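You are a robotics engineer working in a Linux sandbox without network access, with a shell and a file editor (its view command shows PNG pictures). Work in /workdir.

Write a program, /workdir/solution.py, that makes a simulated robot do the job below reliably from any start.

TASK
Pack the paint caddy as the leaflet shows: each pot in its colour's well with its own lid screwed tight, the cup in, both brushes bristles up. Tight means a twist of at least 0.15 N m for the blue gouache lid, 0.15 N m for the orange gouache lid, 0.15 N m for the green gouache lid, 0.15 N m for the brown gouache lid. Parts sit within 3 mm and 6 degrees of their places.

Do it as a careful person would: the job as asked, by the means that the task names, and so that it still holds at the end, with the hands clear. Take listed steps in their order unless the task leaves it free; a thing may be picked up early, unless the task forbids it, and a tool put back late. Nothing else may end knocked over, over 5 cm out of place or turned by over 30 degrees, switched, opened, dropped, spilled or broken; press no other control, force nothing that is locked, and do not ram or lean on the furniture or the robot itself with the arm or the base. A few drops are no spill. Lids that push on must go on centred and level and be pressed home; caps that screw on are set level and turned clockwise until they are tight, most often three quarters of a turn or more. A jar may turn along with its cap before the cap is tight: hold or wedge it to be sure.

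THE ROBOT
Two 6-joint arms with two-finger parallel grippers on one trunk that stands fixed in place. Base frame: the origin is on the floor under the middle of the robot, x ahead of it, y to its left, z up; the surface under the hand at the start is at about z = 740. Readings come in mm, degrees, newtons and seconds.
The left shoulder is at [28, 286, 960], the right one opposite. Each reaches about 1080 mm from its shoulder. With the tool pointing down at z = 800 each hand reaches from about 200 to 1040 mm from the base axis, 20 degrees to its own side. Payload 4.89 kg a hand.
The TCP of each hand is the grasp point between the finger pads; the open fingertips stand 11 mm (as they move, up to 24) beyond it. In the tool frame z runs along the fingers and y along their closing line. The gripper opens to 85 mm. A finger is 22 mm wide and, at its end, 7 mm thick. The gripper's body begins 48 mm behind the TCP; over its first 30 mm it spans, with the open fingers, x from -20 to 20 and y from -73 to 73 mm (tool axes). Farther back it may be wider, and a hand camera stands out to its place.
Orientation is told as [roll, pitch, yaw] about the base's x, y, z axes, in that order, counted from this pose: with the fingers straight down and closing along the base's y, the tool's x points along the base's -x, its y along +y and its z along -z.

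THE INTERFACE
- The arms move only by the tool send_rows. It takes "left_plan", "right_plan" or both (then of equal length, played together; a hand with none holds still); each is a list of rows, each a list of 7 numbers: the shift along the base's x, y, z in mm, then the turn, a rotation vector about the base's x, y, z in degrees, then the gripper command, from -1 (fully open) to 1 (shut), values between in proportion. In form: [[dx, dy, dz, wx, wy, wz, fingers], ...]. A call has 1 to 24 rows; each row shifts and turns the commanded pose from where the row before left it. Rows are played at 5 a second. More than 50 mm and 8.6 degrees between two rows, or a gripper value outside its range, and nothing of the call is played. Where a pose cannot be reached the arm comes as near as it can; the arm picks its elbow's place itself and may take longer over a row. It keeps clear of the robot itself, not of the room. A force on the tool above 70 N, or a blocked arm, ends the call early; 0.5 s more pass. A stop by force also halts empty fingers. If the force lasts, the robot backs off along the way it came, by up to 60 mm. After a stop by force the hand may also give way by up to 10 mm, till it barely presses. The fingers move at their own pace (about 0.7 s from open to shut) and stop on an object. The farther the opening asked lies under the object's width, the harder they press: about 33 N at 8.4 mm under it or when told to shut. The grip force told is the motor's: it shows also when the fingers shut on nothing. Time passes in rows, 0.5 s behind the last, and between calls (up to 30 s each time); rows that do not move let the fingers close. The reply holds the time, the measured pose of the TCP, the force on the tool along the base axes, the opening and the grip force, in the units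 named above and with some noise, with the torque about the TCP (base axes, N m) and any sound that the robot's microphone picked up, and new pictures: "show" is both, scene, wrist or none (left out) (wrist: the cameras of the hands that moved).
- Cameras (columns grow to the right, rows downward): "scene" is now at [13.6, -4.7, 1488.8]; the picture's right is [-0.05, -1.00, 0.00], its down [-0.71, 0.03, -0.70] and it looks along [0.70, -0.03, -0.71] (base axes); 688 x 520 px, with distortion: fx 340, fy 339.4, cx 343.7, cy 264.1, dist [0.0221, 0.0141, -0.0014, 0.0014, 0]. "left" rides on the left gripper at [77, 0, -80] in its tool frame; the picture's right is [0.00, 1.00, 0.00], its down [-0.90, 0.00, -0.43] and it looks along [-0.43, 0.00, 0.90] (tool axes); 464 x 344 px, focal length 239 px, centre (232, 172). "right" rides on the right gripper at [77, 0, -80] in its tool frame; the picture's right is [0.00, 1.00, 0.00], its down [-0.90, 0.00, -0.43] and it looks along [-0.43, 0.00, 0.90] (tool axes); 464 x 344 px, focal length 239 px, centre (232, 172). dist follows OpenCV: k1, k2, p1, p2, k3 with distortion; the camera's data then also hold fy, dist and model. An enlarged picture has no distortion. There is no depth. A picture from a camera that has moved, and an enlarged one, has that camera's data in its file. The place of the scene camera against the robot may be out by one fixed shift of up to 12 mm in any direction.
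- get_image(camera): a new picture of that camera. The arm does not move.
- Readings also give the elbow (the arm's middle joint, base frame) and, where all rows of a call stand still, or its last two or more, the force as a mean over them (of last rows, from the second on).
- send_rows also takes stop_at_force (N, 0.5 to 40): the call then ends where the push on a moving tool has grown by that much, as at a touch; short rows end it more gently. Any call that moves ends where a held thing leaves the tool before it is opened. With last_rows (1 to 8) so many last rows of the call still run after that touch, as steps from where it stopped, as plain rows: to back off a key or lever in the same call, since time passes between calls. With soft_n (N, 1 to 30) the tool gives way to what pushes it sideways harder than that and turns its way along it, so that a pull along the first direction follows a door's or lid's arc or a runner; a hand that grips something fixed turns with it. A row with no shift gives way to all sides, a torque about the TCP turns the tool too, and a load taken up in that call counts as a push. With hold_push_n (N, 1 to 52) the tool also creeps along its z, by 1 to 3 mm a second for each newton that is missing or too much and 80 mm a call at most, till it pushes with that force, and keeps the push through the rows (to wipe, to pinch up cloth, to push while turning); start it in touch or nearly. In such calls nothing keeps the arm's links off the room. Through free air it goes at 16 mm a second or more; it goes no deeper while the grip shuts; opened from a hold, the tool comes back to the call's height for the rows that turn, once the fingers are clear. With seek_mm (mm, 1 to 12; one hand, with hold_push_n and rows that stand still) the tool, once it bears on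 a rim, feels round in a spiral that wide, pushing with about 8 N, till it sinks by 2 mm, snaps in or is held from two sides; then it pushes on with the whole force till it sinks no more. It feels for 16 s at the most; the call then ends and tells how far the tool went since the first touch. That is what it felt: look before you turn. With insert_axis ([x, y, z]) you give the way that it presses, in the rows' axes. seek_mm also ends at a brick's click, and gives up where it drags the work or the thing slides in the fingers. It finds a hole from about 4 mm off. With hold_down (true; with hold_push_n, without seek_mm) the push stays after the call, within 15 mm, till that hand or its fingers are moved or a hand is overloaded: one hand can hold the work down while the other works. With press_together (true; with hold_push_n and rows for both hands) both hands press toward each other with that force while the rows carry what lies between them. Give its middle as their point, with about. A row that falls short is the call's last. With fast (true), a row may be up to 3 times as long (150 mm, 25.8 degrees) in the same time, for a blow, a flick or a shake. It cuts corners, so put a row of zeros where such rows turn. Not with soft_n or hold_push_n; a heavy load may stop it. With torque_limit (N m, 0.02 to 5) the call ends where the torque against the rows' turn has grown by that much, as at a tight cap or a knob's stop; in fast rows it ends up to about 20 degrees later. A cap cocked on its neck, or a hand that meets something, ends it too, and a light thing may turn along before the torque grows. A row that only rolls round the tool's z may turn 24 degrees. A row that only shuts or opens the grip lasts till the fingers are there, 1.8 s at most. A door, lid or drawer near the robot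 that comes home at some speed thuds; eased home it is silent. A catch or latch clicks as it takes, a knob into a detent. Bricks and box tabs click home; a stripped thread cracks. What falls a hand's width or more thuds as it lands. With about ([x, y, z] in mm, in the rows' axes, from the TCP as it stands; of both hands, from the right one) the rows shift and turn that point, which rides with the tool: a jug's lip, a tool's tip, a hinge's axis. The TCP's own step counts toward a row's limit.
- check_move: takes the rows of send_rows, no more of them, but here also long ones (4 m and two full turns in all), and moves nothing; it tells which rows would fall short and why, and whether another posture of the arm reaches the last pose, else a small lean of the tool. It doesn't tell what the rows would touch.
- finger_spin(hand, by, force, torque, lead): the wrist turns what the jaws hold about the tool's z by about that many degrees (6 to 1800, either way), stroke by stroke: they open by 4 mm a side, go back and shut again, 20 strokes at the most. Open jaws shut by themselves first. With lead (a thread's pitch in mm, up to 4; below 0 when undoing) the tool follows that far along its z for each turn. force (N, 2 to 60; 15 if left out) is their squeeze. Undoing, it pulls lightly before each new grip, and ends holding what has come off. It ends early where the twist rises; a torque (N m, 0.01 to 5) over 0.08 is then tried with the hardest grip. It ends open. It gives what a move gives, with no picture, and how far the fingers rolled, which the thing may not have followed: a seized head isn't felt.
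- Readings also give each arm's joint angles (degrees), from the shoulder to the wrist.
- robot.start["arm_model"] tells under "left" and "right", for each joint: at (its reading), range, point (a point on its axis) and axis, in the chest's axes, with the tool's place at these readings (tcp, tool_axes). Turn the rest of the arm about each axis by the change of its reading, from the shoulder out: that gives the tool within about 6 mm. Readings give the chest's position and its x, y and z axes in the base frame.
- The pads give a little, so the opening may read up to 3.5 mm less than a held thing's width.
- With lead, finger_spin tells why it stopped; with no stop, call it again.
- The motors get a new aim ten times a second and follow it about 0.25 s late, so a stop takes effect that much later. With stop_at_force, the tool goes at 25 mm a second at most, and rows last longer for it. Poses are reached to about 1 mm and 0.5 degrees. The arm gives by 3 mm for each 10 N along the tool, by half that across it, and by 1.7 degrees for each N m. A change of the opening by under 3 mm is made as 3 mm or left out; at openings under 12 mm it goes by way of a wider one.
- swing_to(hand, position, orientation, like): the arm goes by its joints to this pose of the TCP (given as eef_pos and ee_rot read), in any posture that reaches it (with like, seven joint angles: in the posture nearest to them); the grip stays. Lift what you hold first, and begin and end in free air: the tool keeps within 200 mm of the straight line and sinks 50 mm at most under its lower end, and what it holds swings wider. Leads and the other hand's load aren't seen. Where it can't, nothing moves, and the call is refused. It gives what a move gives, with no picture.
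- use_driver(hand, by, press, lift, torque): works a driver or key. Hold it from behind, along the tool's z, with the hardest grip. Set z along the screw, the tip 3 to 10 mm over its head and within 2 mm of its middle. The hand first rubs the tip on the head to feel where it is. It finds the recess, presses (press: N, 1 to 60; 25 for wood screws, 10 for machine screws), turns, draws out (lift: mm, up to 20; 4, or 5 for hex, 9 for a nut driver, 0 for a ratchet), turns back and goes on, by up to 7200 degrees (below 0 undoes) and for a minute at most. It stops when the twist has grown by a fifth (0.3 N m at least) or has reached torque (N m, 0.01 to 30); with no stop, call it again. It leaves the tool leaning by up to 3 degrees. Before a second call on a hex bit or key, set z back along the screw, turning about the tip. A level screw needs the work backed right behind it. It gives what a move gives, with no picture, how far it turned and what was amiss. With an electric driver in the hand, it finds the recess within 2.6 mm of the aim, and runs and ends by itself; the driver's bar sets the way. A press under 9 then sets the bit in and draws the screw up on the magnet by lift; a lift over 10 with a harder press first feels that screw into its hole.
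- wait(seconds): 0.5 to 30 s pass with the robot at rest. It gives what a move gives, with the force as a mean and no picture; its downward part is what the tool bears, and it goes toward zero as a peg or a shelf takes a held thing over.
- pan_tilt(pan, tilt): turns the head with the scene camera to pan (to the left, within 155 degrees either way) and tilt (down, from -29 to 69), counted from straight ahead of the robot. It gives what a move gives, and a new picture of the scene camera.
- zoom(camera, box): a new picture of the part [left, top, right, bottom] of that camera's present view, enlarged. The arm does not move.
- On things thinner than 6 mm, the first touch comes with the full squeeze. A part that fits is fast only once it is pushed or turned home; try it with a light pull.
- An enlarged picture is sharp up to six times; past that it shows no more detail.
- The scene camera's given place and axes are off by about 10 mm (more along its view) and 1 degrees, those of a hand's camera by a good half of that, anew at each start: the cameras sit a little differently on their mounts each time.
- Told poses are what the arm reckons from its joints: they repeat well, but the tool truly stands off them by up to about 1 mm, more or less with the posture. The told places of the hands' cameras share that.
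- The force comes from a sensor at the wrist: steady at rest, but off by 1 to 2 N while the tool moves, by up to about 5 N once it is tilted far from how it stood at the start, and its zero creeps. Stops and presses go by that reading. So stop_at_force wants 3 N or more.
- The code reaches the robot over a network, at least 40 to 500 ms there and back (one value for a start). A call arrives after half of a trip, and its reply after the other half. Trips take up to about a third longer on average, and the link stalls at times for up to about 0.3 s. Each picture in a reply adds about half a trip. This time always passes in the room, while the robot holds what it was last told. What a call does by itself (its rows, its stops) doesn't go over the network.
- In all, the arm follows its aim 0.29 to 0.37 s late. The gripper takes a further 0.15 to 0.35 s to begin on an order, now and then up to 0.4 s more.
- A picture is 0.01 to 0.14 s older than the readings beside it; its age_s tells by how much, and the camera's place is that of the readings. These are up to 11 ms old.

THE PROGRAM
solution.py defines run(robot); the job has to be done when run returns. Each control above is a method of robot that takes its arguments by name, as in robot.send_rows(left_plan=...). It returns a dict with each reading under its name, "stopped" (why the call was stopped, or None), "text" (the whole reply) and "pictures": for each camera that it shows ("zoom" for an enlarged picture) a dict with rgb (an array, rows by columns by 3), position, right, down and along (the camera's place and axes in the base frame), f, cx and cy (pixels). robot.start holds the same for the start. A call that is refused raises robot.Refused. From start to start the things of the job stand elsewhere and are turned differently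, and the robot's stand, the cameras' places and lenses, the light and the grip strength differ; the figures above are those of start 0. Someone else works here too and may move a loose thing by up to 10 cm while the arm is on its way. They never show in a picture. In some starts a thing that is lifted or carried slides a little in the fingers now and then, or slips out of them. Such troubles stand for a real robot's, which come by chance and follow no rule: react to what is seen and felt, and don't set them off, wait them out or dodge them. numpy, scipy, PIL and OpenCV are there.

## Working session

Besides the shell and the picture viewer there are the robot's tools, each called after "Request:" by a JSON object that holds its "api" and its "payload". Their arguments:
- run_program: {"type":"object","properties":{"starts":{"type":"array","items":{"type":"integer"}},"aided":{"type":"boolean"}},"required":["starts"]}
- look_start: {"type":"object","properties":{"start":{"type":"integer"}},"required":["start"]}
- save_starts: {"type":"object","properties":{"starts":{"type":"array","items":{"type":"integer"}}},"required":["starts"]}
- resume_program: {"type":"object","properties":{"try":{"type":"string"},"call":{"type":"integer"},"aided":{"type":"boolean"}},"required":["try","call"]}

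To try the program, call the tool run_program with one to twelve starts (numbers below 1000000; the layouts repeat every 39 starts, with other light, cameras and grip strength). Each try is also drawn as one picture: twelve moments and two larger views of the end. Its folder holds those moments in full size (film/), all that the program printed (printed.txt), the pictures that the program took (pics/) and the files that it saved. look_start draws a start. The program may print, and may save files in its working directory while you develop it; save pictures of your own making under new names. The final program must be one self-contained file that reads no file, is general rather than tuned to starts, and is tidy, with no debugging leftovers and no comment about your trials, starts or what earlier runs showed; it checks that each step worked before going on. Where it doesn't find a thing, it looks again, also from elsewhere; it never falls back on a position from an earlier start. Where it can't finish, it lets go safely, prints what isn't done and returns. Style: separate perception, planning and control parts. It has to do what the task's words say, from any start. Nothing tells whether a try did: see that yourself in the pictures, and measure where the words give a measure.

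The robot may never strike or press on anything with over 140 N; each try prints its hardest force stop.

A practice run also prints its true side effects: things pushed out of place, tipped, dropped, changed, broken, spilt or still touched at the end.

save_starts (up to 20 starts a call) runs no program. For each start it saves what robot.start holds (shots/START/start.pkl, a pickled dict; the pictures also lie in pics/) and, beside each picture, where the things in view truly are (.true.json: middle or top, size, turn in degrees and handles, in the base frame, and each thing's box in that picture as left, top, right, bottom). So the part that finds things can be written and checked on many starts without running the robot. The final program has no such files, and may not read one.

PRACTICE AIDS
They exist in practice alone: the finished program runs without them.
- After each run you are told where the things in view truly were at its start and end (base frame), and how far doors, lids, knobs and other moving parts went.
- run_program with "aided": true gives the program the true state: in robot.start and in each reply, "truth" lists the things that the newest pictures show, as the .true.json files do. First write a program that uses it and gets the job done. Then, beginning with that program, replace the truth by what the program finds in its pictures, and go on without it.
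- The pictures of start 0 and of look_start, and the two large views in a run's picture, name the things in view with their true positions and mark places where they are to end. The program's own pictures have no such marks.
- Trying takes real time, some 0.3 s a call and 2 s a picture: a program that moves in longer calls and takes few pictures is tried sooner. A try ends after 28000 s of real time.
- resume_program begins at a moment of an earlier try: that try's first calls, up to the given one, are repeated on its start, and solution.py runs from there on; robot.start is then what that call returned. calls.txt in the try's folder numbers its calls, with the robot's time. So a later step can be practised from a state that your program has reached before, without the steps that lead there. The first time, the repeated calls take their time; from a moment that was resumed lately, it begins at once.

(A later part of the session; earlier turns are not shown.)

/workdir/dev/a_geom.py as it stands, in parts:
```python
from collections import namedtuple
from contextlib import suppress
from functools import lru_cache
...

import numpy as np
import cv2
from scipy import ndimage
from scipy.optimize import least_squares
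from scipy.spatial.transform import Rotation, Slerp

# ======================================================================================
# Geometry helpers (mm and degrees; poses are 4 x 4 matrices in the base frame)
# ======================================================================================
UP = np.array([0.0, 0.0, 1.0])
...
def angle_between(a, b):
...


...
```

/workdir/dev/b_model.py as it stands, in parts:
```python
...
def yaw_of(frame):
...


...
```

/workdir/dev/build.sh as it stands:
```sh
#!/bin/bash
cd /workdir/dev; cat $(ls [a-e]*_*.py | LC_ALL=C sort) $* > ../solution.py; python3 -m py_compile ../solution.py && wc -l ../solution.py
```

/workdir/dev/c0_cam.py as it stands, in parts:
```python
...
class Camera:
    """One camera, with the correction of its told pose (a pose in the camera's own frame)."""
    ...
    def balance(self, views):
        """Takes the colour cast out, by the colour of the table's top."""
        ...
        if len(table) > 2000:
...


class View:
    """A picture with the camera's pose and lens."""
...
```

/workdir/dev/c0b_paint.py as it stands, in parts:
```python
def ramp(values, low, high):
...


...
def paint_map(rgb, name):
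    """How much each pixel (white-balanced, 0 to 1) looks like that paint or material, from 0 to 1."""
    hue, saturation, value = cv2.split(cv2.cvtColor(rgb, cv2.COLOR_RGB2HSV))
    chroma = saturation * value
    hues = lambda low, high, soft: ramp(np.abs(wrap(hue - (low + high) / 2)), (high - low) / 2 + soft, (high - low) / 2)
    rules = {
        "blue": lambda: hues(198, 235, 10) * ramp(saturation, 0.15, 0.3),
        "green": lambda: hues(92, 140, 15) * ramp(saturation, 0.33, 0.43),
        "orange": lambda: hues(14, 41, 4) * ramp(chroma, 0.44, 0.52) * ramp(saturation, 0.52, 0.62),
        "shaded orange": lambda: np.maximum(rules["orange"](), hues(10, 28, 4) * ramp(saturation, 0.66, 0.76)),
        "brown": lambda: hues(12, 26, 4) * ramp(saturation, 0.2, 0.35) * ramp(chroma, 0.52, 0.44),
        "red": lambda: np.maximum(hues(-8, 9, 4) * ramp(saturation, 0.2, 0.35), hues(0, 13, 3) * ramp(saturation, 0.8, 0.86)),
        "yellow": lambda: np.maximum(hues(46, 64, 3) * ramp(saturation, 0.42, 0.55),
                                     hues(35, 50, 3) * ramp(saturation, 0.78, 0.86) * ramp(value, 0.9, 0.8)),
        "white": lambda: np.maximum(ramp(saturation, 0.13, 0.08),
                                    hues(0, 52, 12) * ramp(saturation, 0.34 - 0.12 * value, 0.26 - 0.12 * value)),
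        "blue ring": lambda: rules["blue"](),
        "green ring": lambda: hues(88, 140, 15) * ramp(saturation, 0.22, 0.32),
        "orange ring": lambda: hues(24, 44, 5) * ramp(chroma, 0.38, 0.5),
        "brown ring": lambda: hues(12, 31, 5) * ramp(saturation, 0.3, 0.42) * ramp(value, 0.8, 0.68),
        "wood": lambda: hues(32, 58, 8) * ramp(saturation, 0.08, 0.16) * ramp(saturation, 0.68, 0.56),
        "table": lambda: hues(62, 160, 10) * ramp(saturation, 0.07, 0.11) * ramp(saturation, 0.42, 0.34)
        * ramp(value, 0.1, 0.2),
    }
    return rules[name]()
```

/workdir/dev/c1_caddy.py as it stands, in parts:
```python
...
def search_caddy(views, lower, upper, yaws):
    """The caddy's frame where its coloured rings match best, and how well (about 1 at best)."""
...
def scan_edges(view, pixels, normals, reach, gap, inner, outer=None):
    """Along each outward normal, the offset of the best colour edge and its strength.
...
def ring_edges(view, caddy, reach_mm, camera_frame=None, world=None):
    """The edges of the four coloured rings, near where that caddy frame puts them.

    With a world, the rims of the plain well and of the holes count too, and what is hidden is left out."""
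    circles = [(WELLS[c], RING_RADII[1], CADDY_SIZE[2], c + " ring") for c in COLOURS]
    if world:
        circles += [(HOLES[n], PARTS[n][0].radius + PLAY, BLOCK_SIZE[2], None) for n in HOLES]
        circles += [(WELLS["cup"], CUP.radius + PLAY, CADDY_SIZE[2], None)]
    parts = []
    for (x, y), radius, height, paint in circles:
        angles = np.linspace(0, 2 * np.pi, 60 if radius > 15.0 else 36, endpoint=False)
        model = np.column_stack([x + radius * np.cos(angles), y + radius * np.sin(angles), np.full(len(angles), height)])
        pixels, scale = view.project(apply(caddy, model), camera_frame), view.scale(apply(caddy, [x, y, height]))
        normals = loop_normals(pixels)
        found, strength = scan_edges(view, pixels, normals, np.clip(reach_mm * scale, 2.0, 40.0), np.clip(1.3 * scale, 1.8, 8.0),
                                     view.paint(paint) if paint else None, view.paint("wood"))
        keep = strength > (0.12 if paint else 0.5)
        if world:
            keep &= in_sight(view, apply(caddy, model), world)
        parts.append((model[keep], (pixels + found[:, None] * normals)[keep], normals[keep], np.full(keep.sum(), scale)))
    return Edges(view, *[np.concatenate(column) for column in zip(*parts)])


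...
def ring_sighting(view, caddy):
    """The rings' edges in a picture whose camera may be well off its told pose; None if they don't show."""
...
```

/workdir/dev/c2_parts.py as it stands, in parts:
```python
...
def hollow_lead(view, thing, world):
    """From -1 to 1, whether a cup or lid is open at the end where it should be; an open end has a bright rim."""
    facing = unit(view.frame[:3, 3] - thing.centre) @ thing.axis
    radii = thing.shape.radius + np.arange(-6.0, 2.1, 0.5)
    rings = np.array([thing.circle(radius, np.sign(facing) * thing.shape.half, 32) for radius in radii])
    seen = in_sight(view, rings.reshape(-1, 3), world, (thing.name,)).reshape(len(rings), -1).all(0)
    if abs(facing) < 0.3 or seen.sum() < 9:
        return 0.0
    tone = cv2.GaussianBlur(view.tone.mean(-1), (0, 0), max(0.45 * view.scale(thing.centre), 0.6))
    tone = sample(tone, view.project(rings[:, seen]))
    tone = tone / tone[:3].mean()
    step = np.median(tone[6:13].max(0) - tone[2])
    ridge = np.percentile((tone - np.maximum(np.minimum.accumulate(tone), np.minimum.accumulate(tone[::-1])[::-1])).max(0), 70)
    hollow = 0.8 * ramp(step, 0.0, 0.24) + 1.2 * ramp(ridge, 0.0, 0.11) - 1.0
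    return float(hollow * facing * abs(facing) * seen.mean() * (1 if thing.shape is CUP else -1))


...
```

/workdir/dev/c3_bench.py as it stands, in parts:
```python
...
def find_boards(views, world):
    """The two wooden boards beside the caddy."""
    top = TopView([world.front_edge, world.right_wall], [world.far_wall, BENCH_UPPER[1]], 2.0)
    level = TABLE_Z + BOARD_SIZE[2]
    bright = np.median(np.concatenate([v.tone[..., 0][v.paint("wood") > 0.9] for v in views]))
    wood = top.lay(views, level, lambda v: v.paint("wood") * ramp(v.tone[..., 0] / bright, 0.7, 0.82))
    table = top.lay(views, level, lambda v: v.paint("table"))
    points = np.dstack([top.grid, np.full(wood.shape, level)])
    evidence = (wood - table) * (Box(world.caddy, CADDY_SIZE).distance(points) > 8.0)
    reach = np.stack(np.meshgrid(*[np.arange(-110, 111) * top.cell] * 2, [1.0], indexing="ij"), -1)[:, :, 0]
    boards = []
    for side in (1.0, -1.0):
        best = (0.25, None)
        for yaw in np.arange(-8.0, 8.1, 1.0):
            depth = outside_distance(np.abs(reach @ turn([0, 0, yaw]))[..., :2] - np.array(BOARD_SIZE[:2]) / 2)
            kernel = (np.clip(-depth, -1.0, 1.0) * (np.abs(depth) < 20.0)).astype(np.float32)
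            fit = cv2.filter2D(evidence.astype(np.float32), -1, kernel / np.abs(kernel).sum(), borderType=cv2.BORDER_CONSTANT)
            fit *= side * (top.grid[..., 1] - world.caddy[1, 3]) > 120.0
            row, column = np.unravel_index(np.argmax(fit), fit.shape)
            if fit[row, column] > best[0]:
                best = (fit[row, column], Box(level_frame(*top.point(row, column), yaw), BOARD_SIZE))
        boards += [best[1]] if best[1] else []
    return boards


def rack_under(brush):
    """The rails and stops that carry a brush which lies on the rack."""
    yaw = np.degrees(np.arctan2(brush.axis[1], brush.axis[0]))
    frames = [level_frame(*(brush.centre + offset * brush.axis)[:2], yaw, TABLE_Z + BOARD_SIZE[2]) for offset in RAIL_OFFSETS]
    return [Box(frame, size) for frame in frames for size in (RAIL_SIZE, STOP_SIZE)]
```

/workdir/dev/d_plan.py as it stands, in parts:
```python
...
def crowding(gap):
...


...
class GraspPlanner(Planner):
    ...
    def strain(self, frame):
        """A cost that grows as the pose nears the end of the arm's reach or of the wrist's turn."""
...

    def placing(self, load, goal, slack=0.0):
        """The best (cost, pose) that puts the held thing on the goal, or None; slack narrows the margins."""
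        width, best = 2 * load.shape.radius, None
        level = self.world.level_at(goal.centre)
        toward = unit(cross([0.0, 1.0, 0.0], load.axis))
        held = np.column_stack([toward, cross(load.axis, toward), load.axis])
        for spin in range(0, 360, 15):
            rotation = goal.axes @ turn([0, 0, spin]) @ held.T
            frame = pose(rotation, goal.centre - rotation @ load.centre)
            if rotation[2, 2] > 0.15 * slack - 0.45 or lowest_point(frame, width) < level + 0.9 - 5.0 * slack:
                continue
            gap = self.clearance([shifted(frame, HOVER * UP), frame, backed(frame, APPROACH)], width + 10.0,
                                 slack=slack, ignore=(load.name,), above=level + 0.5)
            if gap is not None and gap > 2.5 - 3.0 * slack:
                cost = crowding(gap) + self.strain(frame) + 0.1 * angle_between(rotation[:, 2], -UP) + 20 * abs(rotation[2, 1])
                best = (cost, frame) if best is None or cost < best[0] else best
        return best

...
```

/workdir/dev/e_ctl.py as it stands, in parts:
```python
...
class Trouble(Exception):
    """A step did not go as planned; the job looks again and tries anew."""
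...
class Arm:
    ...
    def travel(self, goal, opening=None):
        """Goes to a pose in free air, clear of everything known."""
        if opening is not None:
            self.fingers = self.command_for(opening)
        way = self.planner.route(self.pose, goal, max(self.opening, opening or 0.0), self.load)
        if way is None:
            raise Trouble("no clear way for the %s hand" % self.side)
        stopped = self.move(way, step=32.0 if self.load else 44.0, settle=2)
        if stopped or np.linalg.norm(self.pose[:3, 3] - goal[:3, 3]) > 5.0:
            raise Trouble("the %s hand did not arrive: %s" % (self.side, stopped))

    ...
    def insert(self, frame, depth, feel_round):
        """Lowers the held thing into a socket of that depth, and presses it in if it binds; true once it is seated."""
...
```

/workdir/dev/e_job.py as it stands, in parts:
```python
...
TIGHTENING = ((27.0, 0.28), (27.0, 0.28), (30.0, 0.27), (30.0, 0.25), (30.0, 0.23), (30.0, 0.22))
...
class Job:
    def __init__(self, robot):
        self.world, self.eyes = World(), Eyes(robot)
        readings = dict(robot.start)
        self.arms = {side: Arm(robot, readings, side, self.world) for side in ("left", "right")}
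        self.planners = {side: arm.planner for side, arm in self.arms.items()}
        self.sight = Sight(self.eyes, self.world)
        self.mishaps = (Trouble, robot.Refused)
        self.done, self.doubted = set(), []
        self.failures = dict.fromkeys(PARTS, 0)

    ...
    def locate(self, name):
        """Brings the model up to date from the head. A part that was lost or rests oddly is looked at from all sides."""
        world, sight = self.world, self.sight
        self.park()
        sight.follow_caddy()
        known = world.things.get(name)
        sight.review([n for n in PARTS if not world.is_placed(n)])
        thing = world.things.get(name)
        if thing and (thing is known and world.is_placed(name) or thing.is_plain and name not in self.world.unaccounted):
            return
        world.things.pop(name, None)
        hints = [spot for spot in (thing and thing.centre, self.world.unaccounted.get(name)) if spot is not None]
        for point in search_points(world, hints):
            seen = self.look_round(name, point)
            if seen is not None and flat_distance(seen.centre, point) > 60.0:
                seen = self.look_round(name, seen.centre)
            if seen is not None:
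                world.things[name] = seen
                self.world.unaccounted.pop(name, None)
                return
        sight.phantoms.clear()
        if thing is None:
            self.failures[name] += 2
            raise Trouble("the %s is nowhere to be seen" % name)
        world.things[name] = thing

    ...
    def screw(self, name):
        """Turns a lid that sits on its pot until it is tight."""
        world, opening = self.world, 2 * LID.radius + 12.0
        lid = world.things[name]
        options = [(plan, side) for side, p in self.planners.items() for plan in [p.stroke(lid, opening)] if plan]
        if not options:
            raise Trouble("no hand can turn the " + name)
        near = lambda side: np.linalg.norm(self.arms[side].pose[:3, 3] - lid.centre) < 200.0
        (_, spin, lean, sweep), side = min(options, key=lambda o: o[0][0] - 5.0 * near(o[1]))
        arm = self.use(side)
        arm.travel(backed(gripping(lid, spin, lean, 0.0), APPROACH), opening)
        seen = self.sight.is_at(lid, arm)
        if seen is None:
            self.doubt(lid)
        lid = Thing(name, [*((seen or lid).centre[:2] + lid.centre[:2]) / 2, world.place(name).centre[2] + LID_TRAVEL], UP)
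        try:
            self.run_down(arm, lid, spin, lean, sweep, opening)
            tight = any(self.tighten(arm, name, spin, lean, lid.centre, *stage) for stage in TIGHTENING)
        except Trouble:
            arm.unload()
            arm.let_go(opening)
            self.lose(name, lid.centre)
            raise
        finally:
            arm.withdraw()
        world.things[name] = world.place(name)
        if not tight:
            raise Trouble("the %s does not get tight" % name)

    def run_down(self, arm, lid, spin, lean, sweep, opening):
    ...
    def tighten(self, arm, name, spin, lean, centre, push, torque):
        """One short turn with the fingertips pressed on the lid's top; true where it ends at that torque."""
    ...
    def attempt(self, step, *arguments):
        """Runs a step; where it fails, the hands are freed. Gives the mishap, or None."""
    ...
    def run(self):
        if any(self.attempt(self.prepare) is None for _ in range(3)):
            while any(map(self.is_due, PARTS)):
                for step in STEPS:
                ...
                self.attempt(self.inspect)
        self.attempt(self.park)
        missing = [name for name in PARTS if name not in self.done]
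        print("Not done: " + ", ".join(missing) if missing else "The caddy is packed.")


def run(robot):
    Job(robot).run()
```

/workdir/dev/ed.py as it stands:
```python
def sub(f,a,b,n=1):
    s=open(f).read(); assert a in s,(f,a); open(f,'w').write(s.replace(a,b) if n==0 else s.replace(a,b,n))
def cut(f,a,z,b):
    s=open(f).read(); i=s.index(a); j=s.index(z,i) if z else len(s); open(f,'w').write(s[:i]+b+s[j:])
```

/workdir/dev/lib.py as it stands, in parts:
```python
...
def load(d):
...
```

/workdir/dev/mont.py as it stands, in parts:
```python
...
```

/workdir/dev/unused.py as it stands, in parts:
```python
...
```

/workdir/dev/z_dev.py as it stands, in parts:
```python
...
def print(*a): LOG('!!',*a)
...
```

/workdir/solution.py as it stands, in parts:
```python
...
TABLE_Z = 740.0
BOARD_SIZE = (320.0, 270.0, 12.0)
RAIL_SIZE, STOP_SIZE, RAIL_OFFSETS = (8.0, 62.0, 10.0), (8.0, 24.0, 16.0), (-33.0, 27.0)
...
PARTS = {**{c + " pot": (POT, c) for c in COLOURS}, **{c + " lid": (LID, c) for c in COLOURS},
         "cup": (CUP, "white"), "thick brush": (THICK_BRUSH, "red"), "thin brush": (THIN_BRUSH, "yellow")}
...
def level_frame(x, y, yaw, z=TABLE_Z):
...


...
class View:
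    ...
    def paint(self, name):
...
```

```bash
cd /workdir/dev && rm z_twist.py && python3 - <<'E'
import sys; sys.path.insert(0,'.')
from ed import *
sub('a_geom.py','''from collections import namedtuple
''','''"""Packs the paint caddy: pots into their wells, lids screwed tight, then the cup and the brushes.

The file has these parts:
  geometry and model  the arms' kinematics, the shapes of the things, and what is known of the table
  perception          calibrates the cameras on the caddy's rings and fits the things' outlines to pictures
  planning            chooses grasps, resting places and clear ways
  control             moves an arm, by touch where it is near something
  the job             takes the steps in order, checks each, and looks again where one has failed
"""

from collections import namedtuple
''')
sub('a_geom.py','import numpy as np\nimport cv2\n','import cv2\nimport numpy as np\n')
sub('a_geom.py','Rotation, Slerp\n\n#','Rotation, Slerp\n\n\n#')
sub('c0b_paint.py','''ramp(saturation, 0.2, 0.35), hues(0, 13, 3)''','''ramp(saturation, 0.2, 0.35),
                                  hues(0, 13, 3)''')
sub('c1_caddy.py','''        found, strength = scan_edges(view, pixels, normals, np.clip(reach_mm * scale, 2.0, 40.0), np.clip(1.3 * scale, 1.8, 8.0),
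                                     view.paint(paint) if paint else None, view.paint("wood"))
''','''        reach, gap = np.clip(reach_mm * scale, 2.0, 40.0), np.clip(1.3 * scale, 1.8, 8.0)
        found, strength = scan_edges(view, pixels, normals, reach, gap, paint and view.paint(paint), view.paint("wood"))
''')
sub('c2_parts.py','''    ridge = np.percentile((tone - np.maximum(np.minimum.accumulate(tone), np.minimum.accumulate(tone[::-1])[::-1])).max(0), 70)
''','''    darkest_beside = np.maximum(np.minimum.accumulate(tone), np.minimum.accumulate(tone[::-1])[::-1])
    ridge = np.percentile((tone - darkest_beside).max(0), 70)
''')
sub('c3_bench.py','''            fit = cv2.filter2D(evidence.astype(np.float32), -1, kernel / np.abs(kernel).sum(), borderType=cv2.BORDER_CONSTANT)
''','''            kernel /= np.abs(kernel).sum()
            fit = cv2.filter2D(evidence.astype(np.float32), -1, kernel, borderType=cv2.BORDER_CONSTANT)
''')
sub('c3_bench.py','''    frames = [level_frame(*(brush.centre + offset * brush.axis)[:2], yaw, TABLE_Z + BOARD_SIZE[2]) for offset in RAIL_OFFSETS]
''','''    spots = [brush.centre + offset * brush.axis for offset in RAIL_OFFSETS]
    frames = [level_frame(*spot[:2], yaw, TABLE_Z + BOARD_SIZE[2]) for spot in spots]
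''')
sub('d_plan.py','''                cost = crowding(gap) + self.strain(frame) + 0.1 * angle_between(rotation[:, 2], -UP) + 20 * abs(rotation[2, 1])
''','''                slant = 0.1 * angle_between(rotation[:, 2], -UP) + 20 * abs(rotation[2, 1])
                cost = crowding(gap) + self.strain(frame) + slant
''')
sub('e_job.py','''        self.mishaps = (Trouble, robot.Refused)
        self.done, self.doubted = set(), []
''','''        # A fit that breaks down on an odd picture counts as a failed step, too.
        self.mishaps = (Trouble, robot.Refused, ArithmeticError, LookupError, ValueError, cv2.error)
        self.done, self.doubted, self.twists = set(), [], {}
''')
sub('e_job.py','''            tight = any(self.tighten(arm, name, spin, lean, lid.centre, *stage) for stage in TIGHTENING)
''','''            twist = next((torque for push, torque in TIGHTENING
                          if self.tighten(arm, name, spin, lean, lid.centre, push, torque)), None)
''')
sub('e_job.py','''        if not tight:
            raise Trouble("the %s does not get tight" % name)
''','''        if twist is None:
            raise Trouble("the %s does not get tight" % name)
        self.twists[name] = twist
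''')
sub('e_job.py','''        self.attempt(self.park)
        missing = [name for name in PARTS if name not in self.done]
        print("Not done: " + ", ".join(missing) if missing else "The caddy is packed.")
''','''        self.attempt(self.park)
        self.report()

    def report(self):
        missing = [name for name in PARTS if name not in self.done]
        print("Not done: " + ", ".join(missing) if missing else "The caddy is packed.")
        print("Twists (N m):", ", ".join("%s %.2f" % pair for pair in self.twists.items() if pair[0] in self.done))
''')
sub('e_job.py','self.world.unaccounted:\n            return','world.unaccounted:\n            return')
sub('e_job.py','thing and thing.centre, self.world.unaccounted.get','thing and thing.centre, world.unaccounted.get')
sub('e_job.py','                self.world.unaccounted.pop(name, None)\n                return','                world.unaccounted.pop(name, None)\n                return')
sub('e_ctl.py','''raise Trouble("the %s hand did not arrive: %s" % (self.side, stopped))''','''raise Trouble("the %s hand did not arrive (%s)" % (self.side, stopped or "out of reach"))''')
E
./build.sh && python3 unused.py && head -22 ../solution.py && cp ../solution.py /workdir/dev/v1_clean.txt
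```

```text
2275 ../solution.py
once: []
long [] 125
"""Packs the paint caddy: pots into their wells, lids screwed tight, then the cup and the brushes.

The file has these parts:
  geometry and model  the arms' kinematics, the shapes of the things, and what is known of the table
  perception          calibrates the cameras on the caddy's rings and fits the things' outlines to pictures
  planning            chooses grasps, resting places and clear ways
  control             moves an arm, by touch where it is near something
  the job             takes the steps in order, checks each, and looks again where one has failed
"""

from collections import namedtuple
from contextlib import suppress
from functools import lru_cache
from itertools import chain, combinations, islice, product

import cv2
import numpy as np
from scipy import ndimage
from scipy.optimize import least_squares
from scipy.spatial.transform import Rotation, Slerp

Traceback (most recent call last):
  File "<stdin>", line 68, in <module>
  File "/workdir/dev/ed.py", line 2, in sub
    s=open(f).read(); assert a in s,(f,a); open(f,'w').write(s.replace(a,b) if n==0 else s.replace(a,b,n))
                             ^^^^^^
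AssertionError: ('e_job.py', 'self.world.unaccounted:\n            return')
```

```bash
cd /workdir/dev && python3 - <<'E'
import sys; sys.path.insert(0,'.')
from ed import *
sub('e_job.py','name not in self.world.unaccounted):','name not in world.unaccounted):')
sub('e_job.py','thing and thing.centre, self.world.unaccounted.get','thing and thing.centre, world.unaccounted.get')
sub('e_job.py','                self.world.unaccounted.pop(name, None)\n                return','                world.unaccounted.pop(name, None)\n                return')
sub('e_ctl.py','''raise Trouble("the %s hand did not arrive: %s" % (self.side, stopped))''','''raise Trouble("the %s hand did not arrive (%s)" % (self.side, stopped or "out of reach"))''')
E
./build.sh && python3 unused.py && cp ../solution.py v1_clean.txt; python3 -c "print([(s,s%39) for s in (205,208,211,213,216,219,221,224,226,228,230,233)])"
```

```text
2275 ../solution.py
once: []
long [] 125
[(205, 10), (208, 13), (211, 16), (213, 18), (216, 21), (219, 24), (221, 26), (224, 29), (226, 31), (228, 33), (230, 35), (233, 38)]
```

Request:
{"api": "run_program", "payload": {"starts": [202,204,205,208,211,213,216,217,219,220]}}

```text
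start 202: the program ran to its end; ended at 867 s after 362 calls; force stops 0; side effects: none; picture: runs/028_start202/film.png
truly, at the start (base frame, mm): wooden paint caddy middle [825.0, -25.0, 758.0], turned -90.0 degrees; blue gouache pot middle [792.0, 282.0, 777.0], turned -3.0 degrees; orange gouache pot middle [684.0, -22.0, 765.0], turned -38.0 degrees; green gouache pot middle [673.0, 179.0, 765.0], turned 81.0 degrees; brown gouache pot middle [948.0, -16.0, 765.0], turned -101.0 degrees; white brush cup middle [677.0, 61.0, 763.0], turned 18.0 degrees; thick stencil brush middle [913.0, -215.0, 770.0], turned -90.0 degrees; thin stencil brush middle [913.0, -275.0, 768.0], turned -90.0 degrees; blue gouache lid middle [677.0, -409.0, 746.0], turned -71.0 degrees; orange gouache lid middle [737.0, -197.0, 758.0], turned 165.0 degrees; green gouache lid middle [707.0, -494.0, 746.0], turned 22.0 degrees; brown gouache lid middle [780.0, -316.0, 758.0], turned -131.0 degrees; paint pot ware board middle [875.0, 260.0, 746.0], turned -90.0 degrees; lid ware board middle [875.0, -310.0, 753.0], turned -90.0 degrees
truly, at the end (base frame, mm): wooden paint caddy middle [827.0, -25.0, 758.0], turned -90.0 degrees; blue gouache pot middle [788.0, 55.0, 771.0], turned -35.0 degrees; orange gouache pot middle [789.0, -24.0, 771.0], turned -78.0 degrees; green gouache pot middle [789.0, -102.0, 771.0], turned 56.0 degrees; brown gouache pot middle [867.0, 52.0, 771.0], turned -118.0 degrees; white brush cup middle [866.0, -25.0, 769.0], turned 32.0 degrees; thick stencil brush middle [865.0, -85.0, 804.0], turned -75.0 degrees; thin stencil brush middle [865.0, -125.0, 804.0], turned -59.0 degrees; blue gouache lid middle [788.0, 55.0, 793.0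], turned 146.0 degrees; orange gouache lid middle [789.0, -24.0, 793.0], turned -38.0 degrees; green gouache lid middle [789.0, -102.0, 793.0], turned -88.0 degrees; brown gouache lid middle [867.0, 52.0, 793.0], turned 63.0 degrees
The caddy is packed.
Twists (N m): brown lid 0.28, blue lid 0.28, orange lid 0.28, green lid 0.28

start 204: the program ran to its end; ended at 38 s after 38 calls; force stops 0; side effects: none; picture: runs/028_start204/film.png
truly, at the start (base frame, mm): wooden paint caddy middle [875.0, -75.0, 758.0], turned -90.0 degrees; blue gouache pot middle [861.0, 207.0, 777.0], turned -26.0 degrees; orange gouache pot middle [920.0, 273.0, 777.0], turned -74.0 degrees; green gouache pot middle [718.0, 141.0, 765.0], turned 107.0 degrees; brown gouache pot middle [1001.0, -31.0, 765.0], turned -151.0 degrees; white brush cup middle [1037.0, 212.0, 775.0], turned -88.0 degrees; thick stencil brush middle [963.0, -265.0, 770.0], turned -90.0 degrees; thin stencil brush middle [963.0, -325.0, 768.0], turned -90.0 degrees; blue gouache lid middle [716.0, -39.0, 746.0], turned -9.0 degrees; orange gouache lid middle [784.0, -327.0, 758.0], turned -94.0 degrees; green gouache lid middle [915.0, -500.0, 757.0], turned 169.0 degrees; brown gouache lid middle [670.0, -375.0, 746.0], turned 5.0 degrees; lid ware board middle [925.0, -360.0, 753.0], turned -90.0 degrees
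truly, at the end (base frame, mm): wooden paint caddy middle [875.0, -75.0, 758.0], turned -90.0 degrees; blue gouache pot middle [861.0, 207.0, 777.0], turned -26.0 degrees; orange gouache pot middle [920.0, 273.0, 777.0], turned -74.0 degrees; green gouache pot middle [718.0, 141.0, 765.0], turned 107.0 degrees; brown gouache pot middle [1001.0, -31.0, 765.0], turned -151.0 degrees; white brush cup middle [1037.0, 212.0, 775.0], turned -88.0 degrees; thick stencil brush middle [963.0, -265.0, 770.0], turned -90.0 degrees; thin stencil brush middle [963.0, -325.0, 768.0], turned -90.0 degrees; blue gouache lid middle [716.0, -39.0, 746.0], turned -9.0 degrees; orange gouache lid middle [784.0, -327.0, 758.0], turned -94.0 degrees; green gouache lid middle [915.0, -500.0, 757.0], turned 169.0 degrees; brown gouache lid middle [670.0, -375.0, 746.0], turned 5.0 degrees
Trouble: the caddy is not in sight
Trouble: the caddy is not in sight
Trouble: the caddy is not in sight
Not done: brown pot, blue pot, orange pot, green pot, brown lid, blue lid, orange lid, green lid, cup, thick brush, thin brush
Twists (N m):

start 205: the program ran to its end; ended at 1165 s after 465 calls; force stops 0; side effects: none; picture: runs/028_start205/film.png
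truly, at the start (base frame, mm): wooden paint caddy middle [816.0, -32.0, 758.0], turned -100.0 degrees; blue gouache pot middle [966.0, 13.0, 765.0], turned -145.0 degrees; orange gouache pot middle [854.0, 301.0, 777.0], turned -139.0 degrees; green gouache pot middle [745.0, 238.0, 777.0], turned -33.0 degrees; brown gouache pot middle [996.0, 266.0, 777.0], turned -64.0 degrees; white brush cup middle [903.0, 186.0, 775.0], turned 68.0 degrees; thick stencil brush middle [887.0, -232.0, 770.0], turned -85.0 degrees; thin stencil brush middle [892.0, -291.0, 768.0], turned -85.0 degrees; blue gouache lid middle [922.0, -372.0, 758.0], turned 80.0 degrees; orange gouache lid middle [678.0, -249.0, 754.0], turned 164.0 degrees; green gouache lid middle [633.0, -89.0, 746.0], turned -76.0 degrees; brown gouache lid middle [976.0, -123.0, 746.0], turned 88.0 degrees; paint pot ware board middle [875.0, 260.0, 746.0], turned -90.0 degrees; lid ware board middle [857.0, -329.0, 753.0], turned -85.0 degrees
truly, at the end (base frame, mm): wooden paint caddy middle [816.0, -32.0, 758.0], turned -100.0 degrees; blue gouache pot middle [792.0, 53.0, 771.0], turned -159.0 degrees; orange gouache pot middle [777.0, -24.0, 771.0], turned 166.0 degrees; green gouache pot middle [764.0, -101.0, 771.0], turned -103.0 degrees; brown gouache pot middle [869.0, 38.0, 771.0], turned -102.0 degrees; white brush cup middle [854.0, -38.0, 769.0], turned 9.0 degrees; thick stencil brush middle [844.0, -97.0, 804.0], turned -75.0 degrees; thin stencil brush middle [837.0, -137.0, 804.0], turned -45.0 degrees; blue gouache lid middle [792.0, 53.0, 793.0], turned -54.0 degrees; orange gouache lid middle [777.0, -24.0, 793.0], turned -16.0 degrees; green gouache lid middle [764.0, -101.0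, 793.0], turned 86.0 degrees; brown gouache lid middle [869.0, 38.0, 793.0], turned -114.0 degrees
Trouble: the orange lid may not be where it seemed to be
The caddy is packed.
Twists (N m): brown lid 0.28, blue lid 0.28, orange lid 0.28, green lid 0.28

start 208: the program ran to its end; ended at 1046 s after 532 calls; force stops 0; side effects: none; picture: runs/028_start208/film.png
truly, at the start (base frame, mm): wooden paint caddy middle [825.0, -25.0, 758.0], turned -90.0 degrees; blue gouache pot middle [736.0, 276.0, 777.0], turned 95.0 degrees; orange gouache pot middle [840.0, 353.0, 777.0], turned 172.0 degrees; green gouache pot middle [668.0, 119.0, 765.0], turned 176.0 degrees; brown gouache pot middle [992.0, -86.0, 765.0], turned 42.0 degrees; white brush cup middle [668.0, 240.0, 763.0], turned -39.0 degrees; thick stencil brush middle [913.0, -215.0, 770.0], turned -90.0 degrees; thin stencil brush middle [913.0, -275.0, 768.0], turned -90.0 degrees; blue gouache lid middle [933.0, -378.0, 758.0], turned 101.0 degrees; orange gouache lid middle [710.0, -225.0, 757.0], turned 167.0 degrees; green gouache lid middle [566.0, -328.0, 746.0], turned 118.0 degrees; brown gouache lid middle [862.0, -335.0, 758.0], turned -16.0 degrees; paint pot ware board middle [875.0, 260.0, 746.0], turned -90.0 degrees; lid ware board middle [875.0, -310.0, 753.0], turned -90.0 degrees
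truly, at the end (base frame, mm): wooden paint caddy middle [826.0, -24.0, 758.0], turned -90.0 degrees; blue gouache pot middle [788.0, 55.0, 771.0], turned 56.0 degrees; orange gouache pot middle [789.0, -23.0, 771.0], turned 127.0 degrees; green gouache pot middle [787.0, -101.0, 771.0], turned 167.0 degrees; brown gouache pot middle [866.0, 53.0, 771.0], turned 29.0 degrees; white brush cup middle [865.0, -24.0, 769.0], turned -39.0 degrees; thick stencil brush middle [865.0, -85.0, 804.0], turned -105.0 degrees; thin stencil brush middle [865.0, -125.0, 804.0], turned -152.0 degrees; blue gouache lid middle [788.0, 55.0, 793.0], turned -68.0 degrees; orange gouache lid middle [789.0, -23.0, 793.0], turned -6.0 degrees; green gouache lid middle [787.0, -101.0, 793.0], turned -56.0 degrees; brown gouache lid middle [866.0, 53.0, 793.0], turned 158.0 degrees
Trouble: the thick brush could not be brought to its place
Trouble: the thick brush could not be brought to its place
Trouble: the thin brush can't be set down as it is held
The caddy is packed.
Twists (N m): brown lid 0.28, blue lid 0.28, orange lid 0.28, green lid 0.28

start 211: the program ran to its end; ended at 993 s after 470 calls; force stops 0; side effects: none; picture: runs/028_start211/film.png
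truly, at the start (base frame, mm): wooden paint caddy middle [825.0, -25.0, 758.0], turned -90.0 degrees; blue gouache pot middle [985.0, 19.0, 765.0], turned 165.0 degrees; orange gouache pot middle [692.0, 86.0, 765.0], turned -98.0 degrees; green gouache pot middle [866.0, 175.0, 777.0], turned 108.0 degrees; brown gouache pot middle [677.0, 158.0, 765.0], turned 155.0 degrees; white brush cup middle [946.0, 95.0, 763.0], turned -5.0 degrees; thick stencil brush middle [913.0, -215.0, 770.0], turned -90.0 degrees; thin stencil brush middle [913.0, -275.0, 768.0], turned -90.0 degrees; blue gouache lid middle [981.0, -94.0, 746.0], turned -30.0 degrees; orange gouache lid middle [595.0, -201.0, 746.0], turned 32.0 degrees; green gouache lid middle [939.0, -383.0, 758.0], turned 89.0 degrees; brown gouache lid middle [766.0, -224.0, 758.0], turned 119.0 degrees; lid ware board middle [875.0, -310.0, 753.0], turned -90.0 degrees; paint pot ware board middle [875.0, 260.0, 746.0], turned -90.0 degrees
truly, at the end (base frame, mm): wooden paint caddy middle [821.0, -26.0, 758.0], turned -92.0 degrees; blue gouache pot middle [785.0, 55.0, 771.0], turned 149.0 degrees; orange gouache pot middle [782.0, -24.0, 771.0], turned -116.0 degrees; green gouache pot middle [780.0, -101.0, 771.0], turned -33.0 degrees; brown gouache pot middle [863.0, 51.0, 771.0], turned 162.0 degrees; white brush cup middle [860.0, -27.0, 769.0], turned -35.0 degrees; thick stencil brush middle [858.0, -88.0, 804.0], turned -75.0 degrees; thin stencil brush middle [856.0, -127.0, 804.0], turned -66.0 degrees; blue gouache lid middle [785.0, 55.0, 793.0], turned 138.0 degrees; orange gouache lid middle [782.0, -24.0, 793.0], turned -160.0 degrees; green gouache lid middle [780.0, -101.0, 793.0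], turned -110.0 degrees; brown gouache lid middle [863.0, 51.0, 793.0], turned 115.0 degrees
Trouble: the green pot does not go in
Trouble: the left hand did not arrive (stopped in row 9 (left hand): the held thing left the tool; the commanded pose is now the measured one)
Trouble: the right hand did not arrive (stopped in row 11 (right hand): the held thing left the tool; the commanded pose is now the measured one)
The caddy is packed.
Twists (N m): brown lid 0.28, blue lid 0.28, orange lid 0.28, green lid 0.28

start 213: the program ran to its end; ended at 935 s after 409 calls; force stops 0; side effects: none; picture: runs/028_start213/film.png
truly, at the start (base frame, mm): wooden paint caddy middle [801.0, -128.0, 758.0], turned -92.0 degrees; blue gouache pot middle [663.0, -172.0, 765.0], turned 61.0 degrees; orange gouache pot middle [963.0, -22.0, 765.0], turned 68.0 degrees; green gouache pot middle [766.0, 214.0, 777.0], turned 118.0 degrees; brown gouache pot middle [1007.0, 121.0, 777.0], turned 0.0 degrees; white brush cup middle [846.0, 78.0, 775.0], turned 173.0 degrees; thick stencil brush middle [913.0, -315.0, 770.0], turned -90.0 degrees; thin stencil brush middle [913.0, -375.0, 768.0], turned -90.0 degrees; blue gouache lid middle [656.0, -501.0, 746.0], turned -100.0 degrees; orange gouache lid middle [804.0, -355.0, 758.0], turned 132.0 degrees; green gouache lid middle [651.0, -29.0, 746.0], turned -2.0 degrees; brown gouache lid middle [601.0, -312.0, 746.0], turned -89.0 degrees; paint pot ware board middle [875.0, 160.0, 746.0], turned -90.0 degrees; lid ware board middle [875.0, -410.0, 753.0], turned -90.0 degrees
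truly, at the end (base frame, mm): wooden paint caddy middle [802.0, -128.0, 758.0], turned -92.0 degrees; blue gouache pot middle [767.0, -48.0, 771.0], turned 11.0 degrees; orange gouache pot middle [764.0, -126.0, 771.0], turned 53.0 degrees; green gouache pot middle [760.0, -203.0, 771.0], turned -14.0 degrees; brown gouache pot middle [844.0, -51.0, 771.0], turned -41.0 degrees; white brush cup middle [842.0, -131.0, 769.0], turned -173.0 degrees; thick stencil brush middle [838.0, -189.0, 804.0], turned -16.0 degrees; thin stencil brush middle [836.0, -229.0, 804.0], turned 13.0 degrees; blue gouache lid middle [767.0, -48.0, 793.0], turned 60.0 degrees; orange gouache lid middle [764.0, -126.0, 793.0], turned -44.0 degrees; green gouache lid middle [760.0, -203.0, 793.0], turned 65.0 degrees; brown gouache lid middle [844.0, -51.0, 793.0], turned 85.0 degrees
Trouble: the right hand did not arrive (stopped in row 5 (right hand): the held thing left the tool; the commanded pose is now the measured one)
The caddy is packed.
Twists (N m): brown lid 0.28, blue lid 0.28, orange lid 0.28, green lid 0.28

start 216: the program ran to its end; ended at 848 s after 377 calls; force stops 0; side effects: none; picture: runs/028_start216/film.png
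truly, at the start (base frame, mm): wooden paint caddy middle [724.0, -69.0, 758.0], turned -89.0 degrees; blue gouache pot middle [835.0, 157.0, 777.0], turned -35.0 degrees; orange gouache pot middle [841.0, 264.0, 777.0], turned -2.0 degrees; green gouache pot middle [632.0, 255.0, 777.0], turned 42.0 degrees; brown gouache pot middle [590.0, 183.0, 765.0], turned -177.0 degrees; white brush cup middle [770.0, 296.0, 775.0], turned -7.0 degrees; thick stencil brush middle [813.0, -265.0, 770.0], turned -90.0 degrees; thin stencil brush middle [813.0, -325.0, 768.0], turned -90.0 degrees; blue gouache lid middle [862.0, -117.0, 746.0], turned 44.0 degrees; orange gouache lid middle [543.0, -358.0, 746.0], turned -130.0 degrees; green gouache lid middle [756.0, -507.0, 754.0], turned 116.0 degrees; brown gouache lid middle [649.0, -248.0, 758.0], turned 148.0 degrees; paint pot ware board middle [775.0, 210.0, 746.0], turned -90.0 degrees; lid ware board middle [775.0, -360.0, 753.0], turned -90.0 degrees
truly, at the end (base frame, mm): wooden paint caddy middle [725.0, -68.0, 758.0], turned -89.0 degrees; blue gouache pot middle [685.0, 10.0, 771.0], turned -68.0 degrees; orange gouache pot middle [688.0, -69.0, 771.0], turned -48.0 degrees; green gouache pot middle [688.0, -146.0, 771.0], turned -9.0 degrees; brown gouache pot middle [764.0, 10.0, 771.0], turned 143.0 degrees; white brush cup middle [764.0, -67.0, 769.0], turned -53.0 degrees; thick stencil brush middle [765.0, -128.0, 804.0], turned -8.0 degrees; thin stencil brush middle [766.0, -167.0, 804.0], turned -60.0 degrees; blue gouache lid middle [685.0, 10.0, 793.0], turned -134.0 degrees; orange gouache lid middle [688.0, -69.0, 793.0], turned 73.0 degrees; green gouache lid middle [688.0, -146.0,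 793.0], turned -21.0 degrees; brown gouache lid middle [764.0, 10.0, 793.0], turned -41.0 degrees
Trouble: the right hand did not arrive (stopped in row 8 (right hand): the held thing left the tool; the commanded pose is now the measured one)
The caddy is packed.
Twists (N m): brown lid 0.28, blue lid 0.28, orange lid 0.28, green lid 0.28

start 217: the program ran to its end; ended at 732 s after 370 calls; force stops 0; side effects: none; picture: runs/028_start217/film.png
truly, at the start (base frame, mm): wooden paint caddy middle [775.0, -75.0, 758.0], turned -90.0 degrees; blue gouache pot middle [821.0, 135.0, 777.0], turned 24.0 degrees; orange gouache pot middle [921.0, 235.0, 777.0], turned 12.0 degrees; green gouache pot middle [913.0, 131.0, 777.0], turned 170.0 degrees; brown gouache pot middle [917.0, -102.0, 765.0], turned -67.0 degrees; white brush cup middle [652.0, 22.0, 763.0], turned -123.0 degrees; thick stencil brush middle [858.0, -255.0, 770.0], turned -89.0 degrees; thin stencil brush middle [858.0, -315.0, 768.0], turned -89.0 degrees; blue gouache lid middle [603.0, -124.0, 746.0], turned -42.0 degrees; orange gouache lid middle [854.0, -564.0, 746.0], turned -124.0 degrees; green gouache lid middle [665.0, -280.0, 758.0], turned 26.0 degrees; brown gouache lid middle [755.0, -265.0, 758.0], turned -7.0 degrees; lid ware board middle [821.0, -350.0, 753.0], turned -89.0 degrees
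truly, at the end (base frame, mm): wooden paint caddy middle [776.0, -75.0, 758.0], turned -90.0 degrees; blue gouache pot middle [738.0, 2.0, 771.0], turned 7.0 degrees; orange gouache pot middle [738.0, -74.0, 771.0], turned -51.0 degrees; green gouache pot middle [738.0, -153.0, 771.0], turned 113.0 degrees; brown gouache pot middle [817.0, 4.0, 771.0], turned -99.0 degrees; white brush cup middle [815.0, -75.0, 769.0], turned -108.0 degrees; thick stencil brush middle [815.0, -135.0, 804.0], turned -75.0 degrees; thin stencil brush middle [814.0, -175.0, 804.0], turned -60.0 degrees; blue gouache lid middle [738.0, 2.0, 793.0], turned 124.0 degrees; orange gouache lid middle [738.0, -74.0, 793.0], turned 104.0 degrees; green gouache lid middle [738.0, -153.0, 793.0], turned 180.0 degrees; brown gouache lid middle [817.0, 4.0, 793.0], turned 158.0 degrees
The caddy is packed.
Twists (N m): brown lid 0.28, blue lid 0.28, orange lid 0.28, green lid 0.28

start 219: the program ran to its end; ended at 827 s after 403 calls; force stops 0; side effects: none; picture: runs/028_start219/film.png
truly, at the start (base frame, mm): wooden paint caddy middle [836.0, -36.0, 758.0], turned -91.0 degrees; blue gouache pot middle [894.0, 154.0, 777.0], turned 4.0 degrees; orange gouache pot middle [993.0, 39.0, 765.0], turned -21.0 degrees; green gouache pot middle [744.0, 338.0, 777.0], turned 121.0 degrees; brown gouache pot middle [1000.0, -119.0, 765.0], turned -83.0 degrees; white brush cup middle [951.0, 312.0, 775.0], turned 57.0 degrees; thick stencil brush middle [913.0, -215.0, 770.0], turned -90.0 degrees; thin stencil brush middle [913.0, -275.0, 768.0], turned -90.0 degrees; blue gouache lid middle [674.0, -67.0, 746.0], turned 177.0 degrees; orange gouache lid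 middle [716.0, -407.0, 758.0], turned -34.0 degrees; green gouache lid middle [608.0, -159.0, 746.0], turned 106.0 degrees; brown gouache lid middle [689.0, -213.0, 746.0], turned 89.0 degrees; paint pot ware board middle [854.0, 269.0, 746.0], turned -87.0 degrees; lid ware board middle [875.0, -310.0, 753.0], turned -90.0 degrees
truly, at the end (base frame, mm): wooden paint caddy middle [837.0, -36.0, 758.0], turned -91.0 degrees; blue gouache pot middle [800.0, 43.0, 771.0], turned -23.0 degrees; orange gouache pot middle [799.0, -35.0, 771.0], turned -130.0 degrees; green gouache pot middle [797.0, -114.0, 771.0], turned 40.0 degrees; brown gouache pot middle [878.0, 42.0, 771.0], turned -102.0 degrees; white brush cup middle [876.0, -36.0, 769.0], turned 12.0 degrees; thick stencil brush middle [875.0, -97.0, 804.0], turned -74.0 degrees; thin stencil brush middle [874.0, -137.0, 804.0], turned -58.0 degrees; blue gouache lid middle [800.0, 43.0, 793.0], turned -25.0 degrees; orange gouache lid middle [799.0, -35.0, 793.0], turned 116.0 degrees; green gouache lid middle [797.0, -114.0, 793.0], turned -107.0 degrees; brown gouache lid middle [878.0, 42.0, 793.0], turned -122.0 degrees
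Trouble: the fingers missed the blue lid
Trouble: the thin brush can't be set down as it is held
The caddy is packed.
Twists (N m): brown lid 0.28, blue lid 0.28, orange lid 0.28, green lid 0.28

start 220: the program ran to its end; ended at 772 s after 363 calls; force stops 0; side effects: none; picture: runs/028_start220/film.png
truly, at the start (base frame, mm): wooden paint caddy middle [780.0, -67.0, 758.0], turned -90.0 degrees; blue gouache pot middle [883.0, 235.0, 777.0], turned 138.0 degrees; orange gouache pot middle [702.0, 146.0, 777.0], turned -135.0 degrees; green gouache pot middle [633.0, 85.0, 765.0], turned 89.0 degrees; brown gouache pot middle [767.0, 313.0, 777.0], turned -74.0 degrees; white brush cup middle [941.0, -160.0, 763.0], turned -171.0 degrees; thick stencil brush middle [863.0, -265.0, 770.0], turned -90.0 degrees; thin stencil brush middle [863.0, -325.0, 768.0], turned -90.0 degrees; blue gouache lid middle [872.0, -440.0, 758.0], turned 5.0 degrees; orange gouache lid middle [573.0, -306.0, 746.0], turned -23.0 degrees; green gouache lid middle [743.0, -287.0, 758.0], turned -54.0 degrees; brown gouache lid middle [583.0, -452.0, 746.0], turned -102.0 degrees; paint pot ware board middle [814.0, 211.0, 746.0], turned -90.0 degrees; lid ware board middle [825.0, -360.0, 753.0], turned -90.0 degrees
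truly, at the end (base frame, mm): wooden paint caddy middle [780.0, -67.0, 758.0], turned -90.0 degrees; blue gouache pot middle [742.0, 13.0, 771.0], turned 100.0 degrees; orange gouache pot middle [741.0, -65.0, 771.0], turned 173.0 degrees; green gouache pot middle [742.0, -144.0, 771.0], turned 23.0 degrees; brown gouache pot middle [819.0, 12.0, 771.0], turned -107.0 degrees; white brush cup middle [820.0, -67.0, 769.0], turned -142.0 degrees; thick stencil brush middle [819.0, -126.0, 804.0], turned -75.0 degrees; thin stencil brush middle [819.0, -167.0, 804.0], turned -67.0 degrees; blue gouache lid middle [742.0, 13.0, 793.0], turned -156.0 degrees; orange gouache lid middle [741.0, -65.0, 793.0], turned 157.0 degrees; green gouache lid middle [742.0, -144.0, 793.0], turned 125.0 degrees; brown gouache lid middle [819.0, 12.0, 793.0], turned 98.0 degrees
The caddy is packed.
Twists (N m): brown lid 0.28, blue lid 0.28, orange lid 0.28, green lid 0.28
```

```bash
cd /workdir/runs/028_start204; ls pics | head -30; cat pics/$(ls pics | grep json | sed -n 5p) | head -c 600
```

```text
000_left.json
000_left.png
000_right.json
000_right.png
000_scene.json
000_scene.png
003_scene.json
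003_scene.png
004_zoom.json
004_zoom.png
005_zoom.json
005_zoom.png
006_zoom.json
006_zoom.png
007_scene.json
007_scene.png
008_zoom.json
008_zoom.png
009_zoom.json
009_zoom.png
010_zoom.json
010_zoom.png
011_scene.json
011_scene.png
012_zoom.json
012_zoom.png
013_zoom.json
013_zoom.png
014_zoom.json
014_zoom.png
{"position": [14.6, -14.3, 1491.8], "right": [-0.1406, -0.9901, 0.0], "down": [-0.6869, 0.0975, -0.7202], "along": [0.7131, -0.1012, -0.6938], "f": 842.6, "cx": 634.3, "cy": 153.9, "age_s": 0.041}
```

View /workdir/runs/028_start204/film.png

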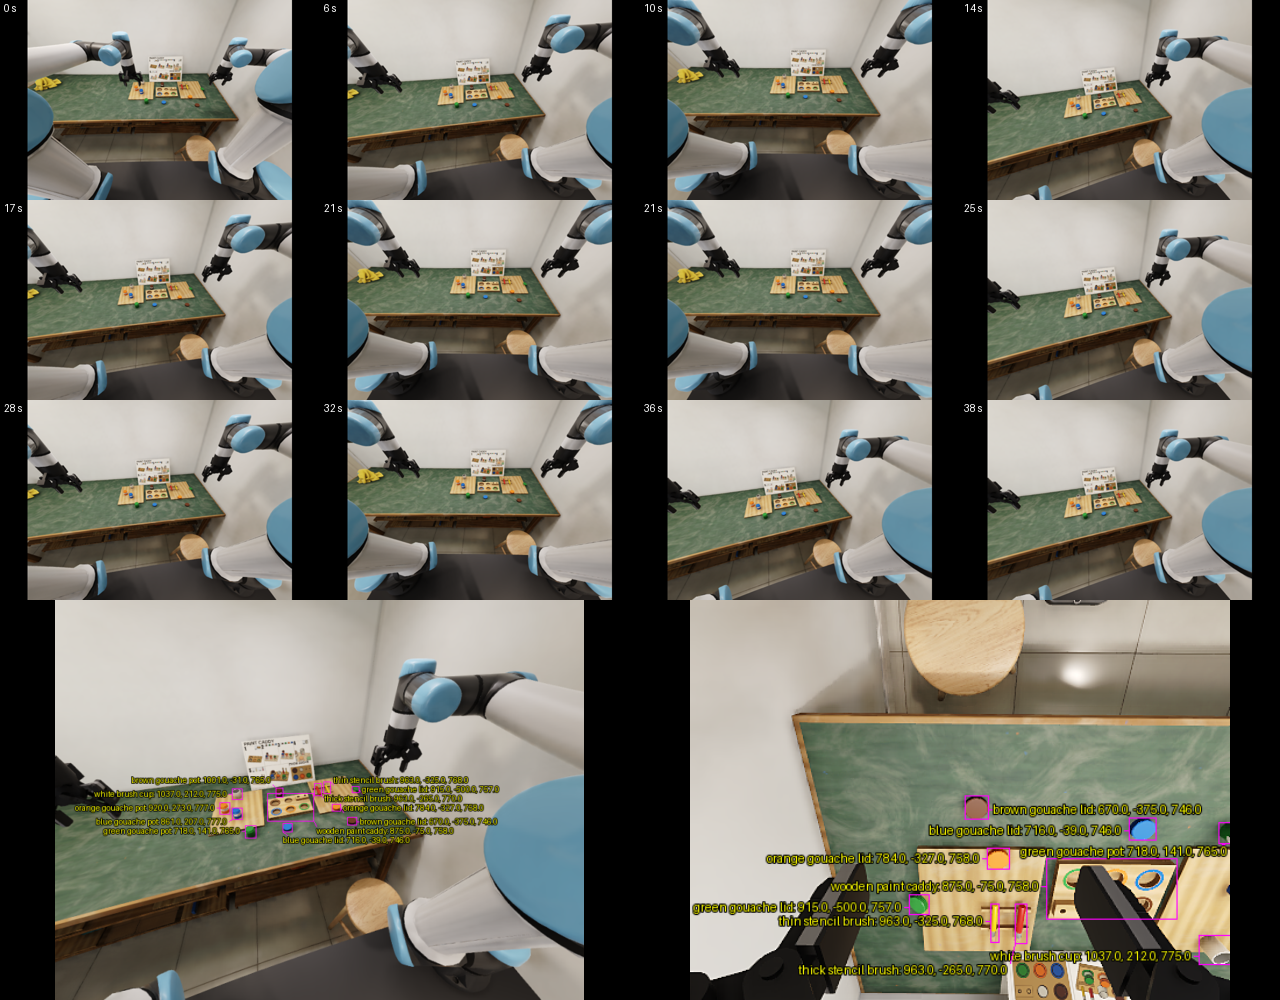

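```bash
cd /workdir/dev && cat > t42.py <<'E'
from lib import *
from PIL import Image
def pic(d,n):
    f=glob.glob('%s/pics/%03d_*.json'%(d,n)); f=[x for x in f if 'scene' in x or 'zoom' in x][0]
    p=json.load(open(f)); p['rgb']=np.array(Image.open(f[:-5]+'.png').convert('RGB')); return p
if __name__=='__main__':
  d='/workdir/runs/028_start204'
  cam=Camera('scene',pic(d,0)); ims=[]
  for a in (4,8,12):
    tiles=[View(cam,pic(d,a)),View(cam,pic(d,a+1))]; cam.balance(tiles)
    c,m=search_caddy(tiles,(420.0, -550.0), (1100.0, 400.0), np.arange(-180, 180, 3))
    v=View(cam,pic(d,a+2)); r,m2=search_caddy([v],c[:3,3]-190,c[:3,3]+190,yaw_of(c)+np.arange(-8,9,2))
    print(cam.gains,c[:2,3],yaw_of(c),m,'|',r[:2,3],yaw_of(r),m2,ring_sighting(v,c))
    if a==4: ims=[tiles[0].rgb,tiles[1].rgb,v.rgb,np.dstack([np.maximum(tiles[1].paint('orange ring'),tiles[1].paint('brown ring')*.5),tiles[1].paint('green ring'),tiles[1].paint('blue ring')])*255]
  ims=[cv2.resize(i.astype(np.uint8),(560,420)) for i in ims]
  cv2.imwrite('/tmp/s.png',np.vstack([np.hstack(ims[:2]),np.hstack(ims[2:])])[...,::-1])
E
python3 t42.py
```

```text
[0.95 1.   1.  ] [ 938. -218.] -180.0 0.25767114758491516 | [ 938. -220.] 178.00000000000003 0.27540481090545654 None
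[0.96 1.   1.01] [902. -98.] -89.99999999999999 0.5442399978637695 | [902. -98.] -89.99999999999999 0.5553314685821533 None
[0.96 1.   1.01] [ 898. -104.] -89.99999999999999 0.49306800961494446 | [ 898. -102.] -89.99999999999999 0.5454683303833008 None
```

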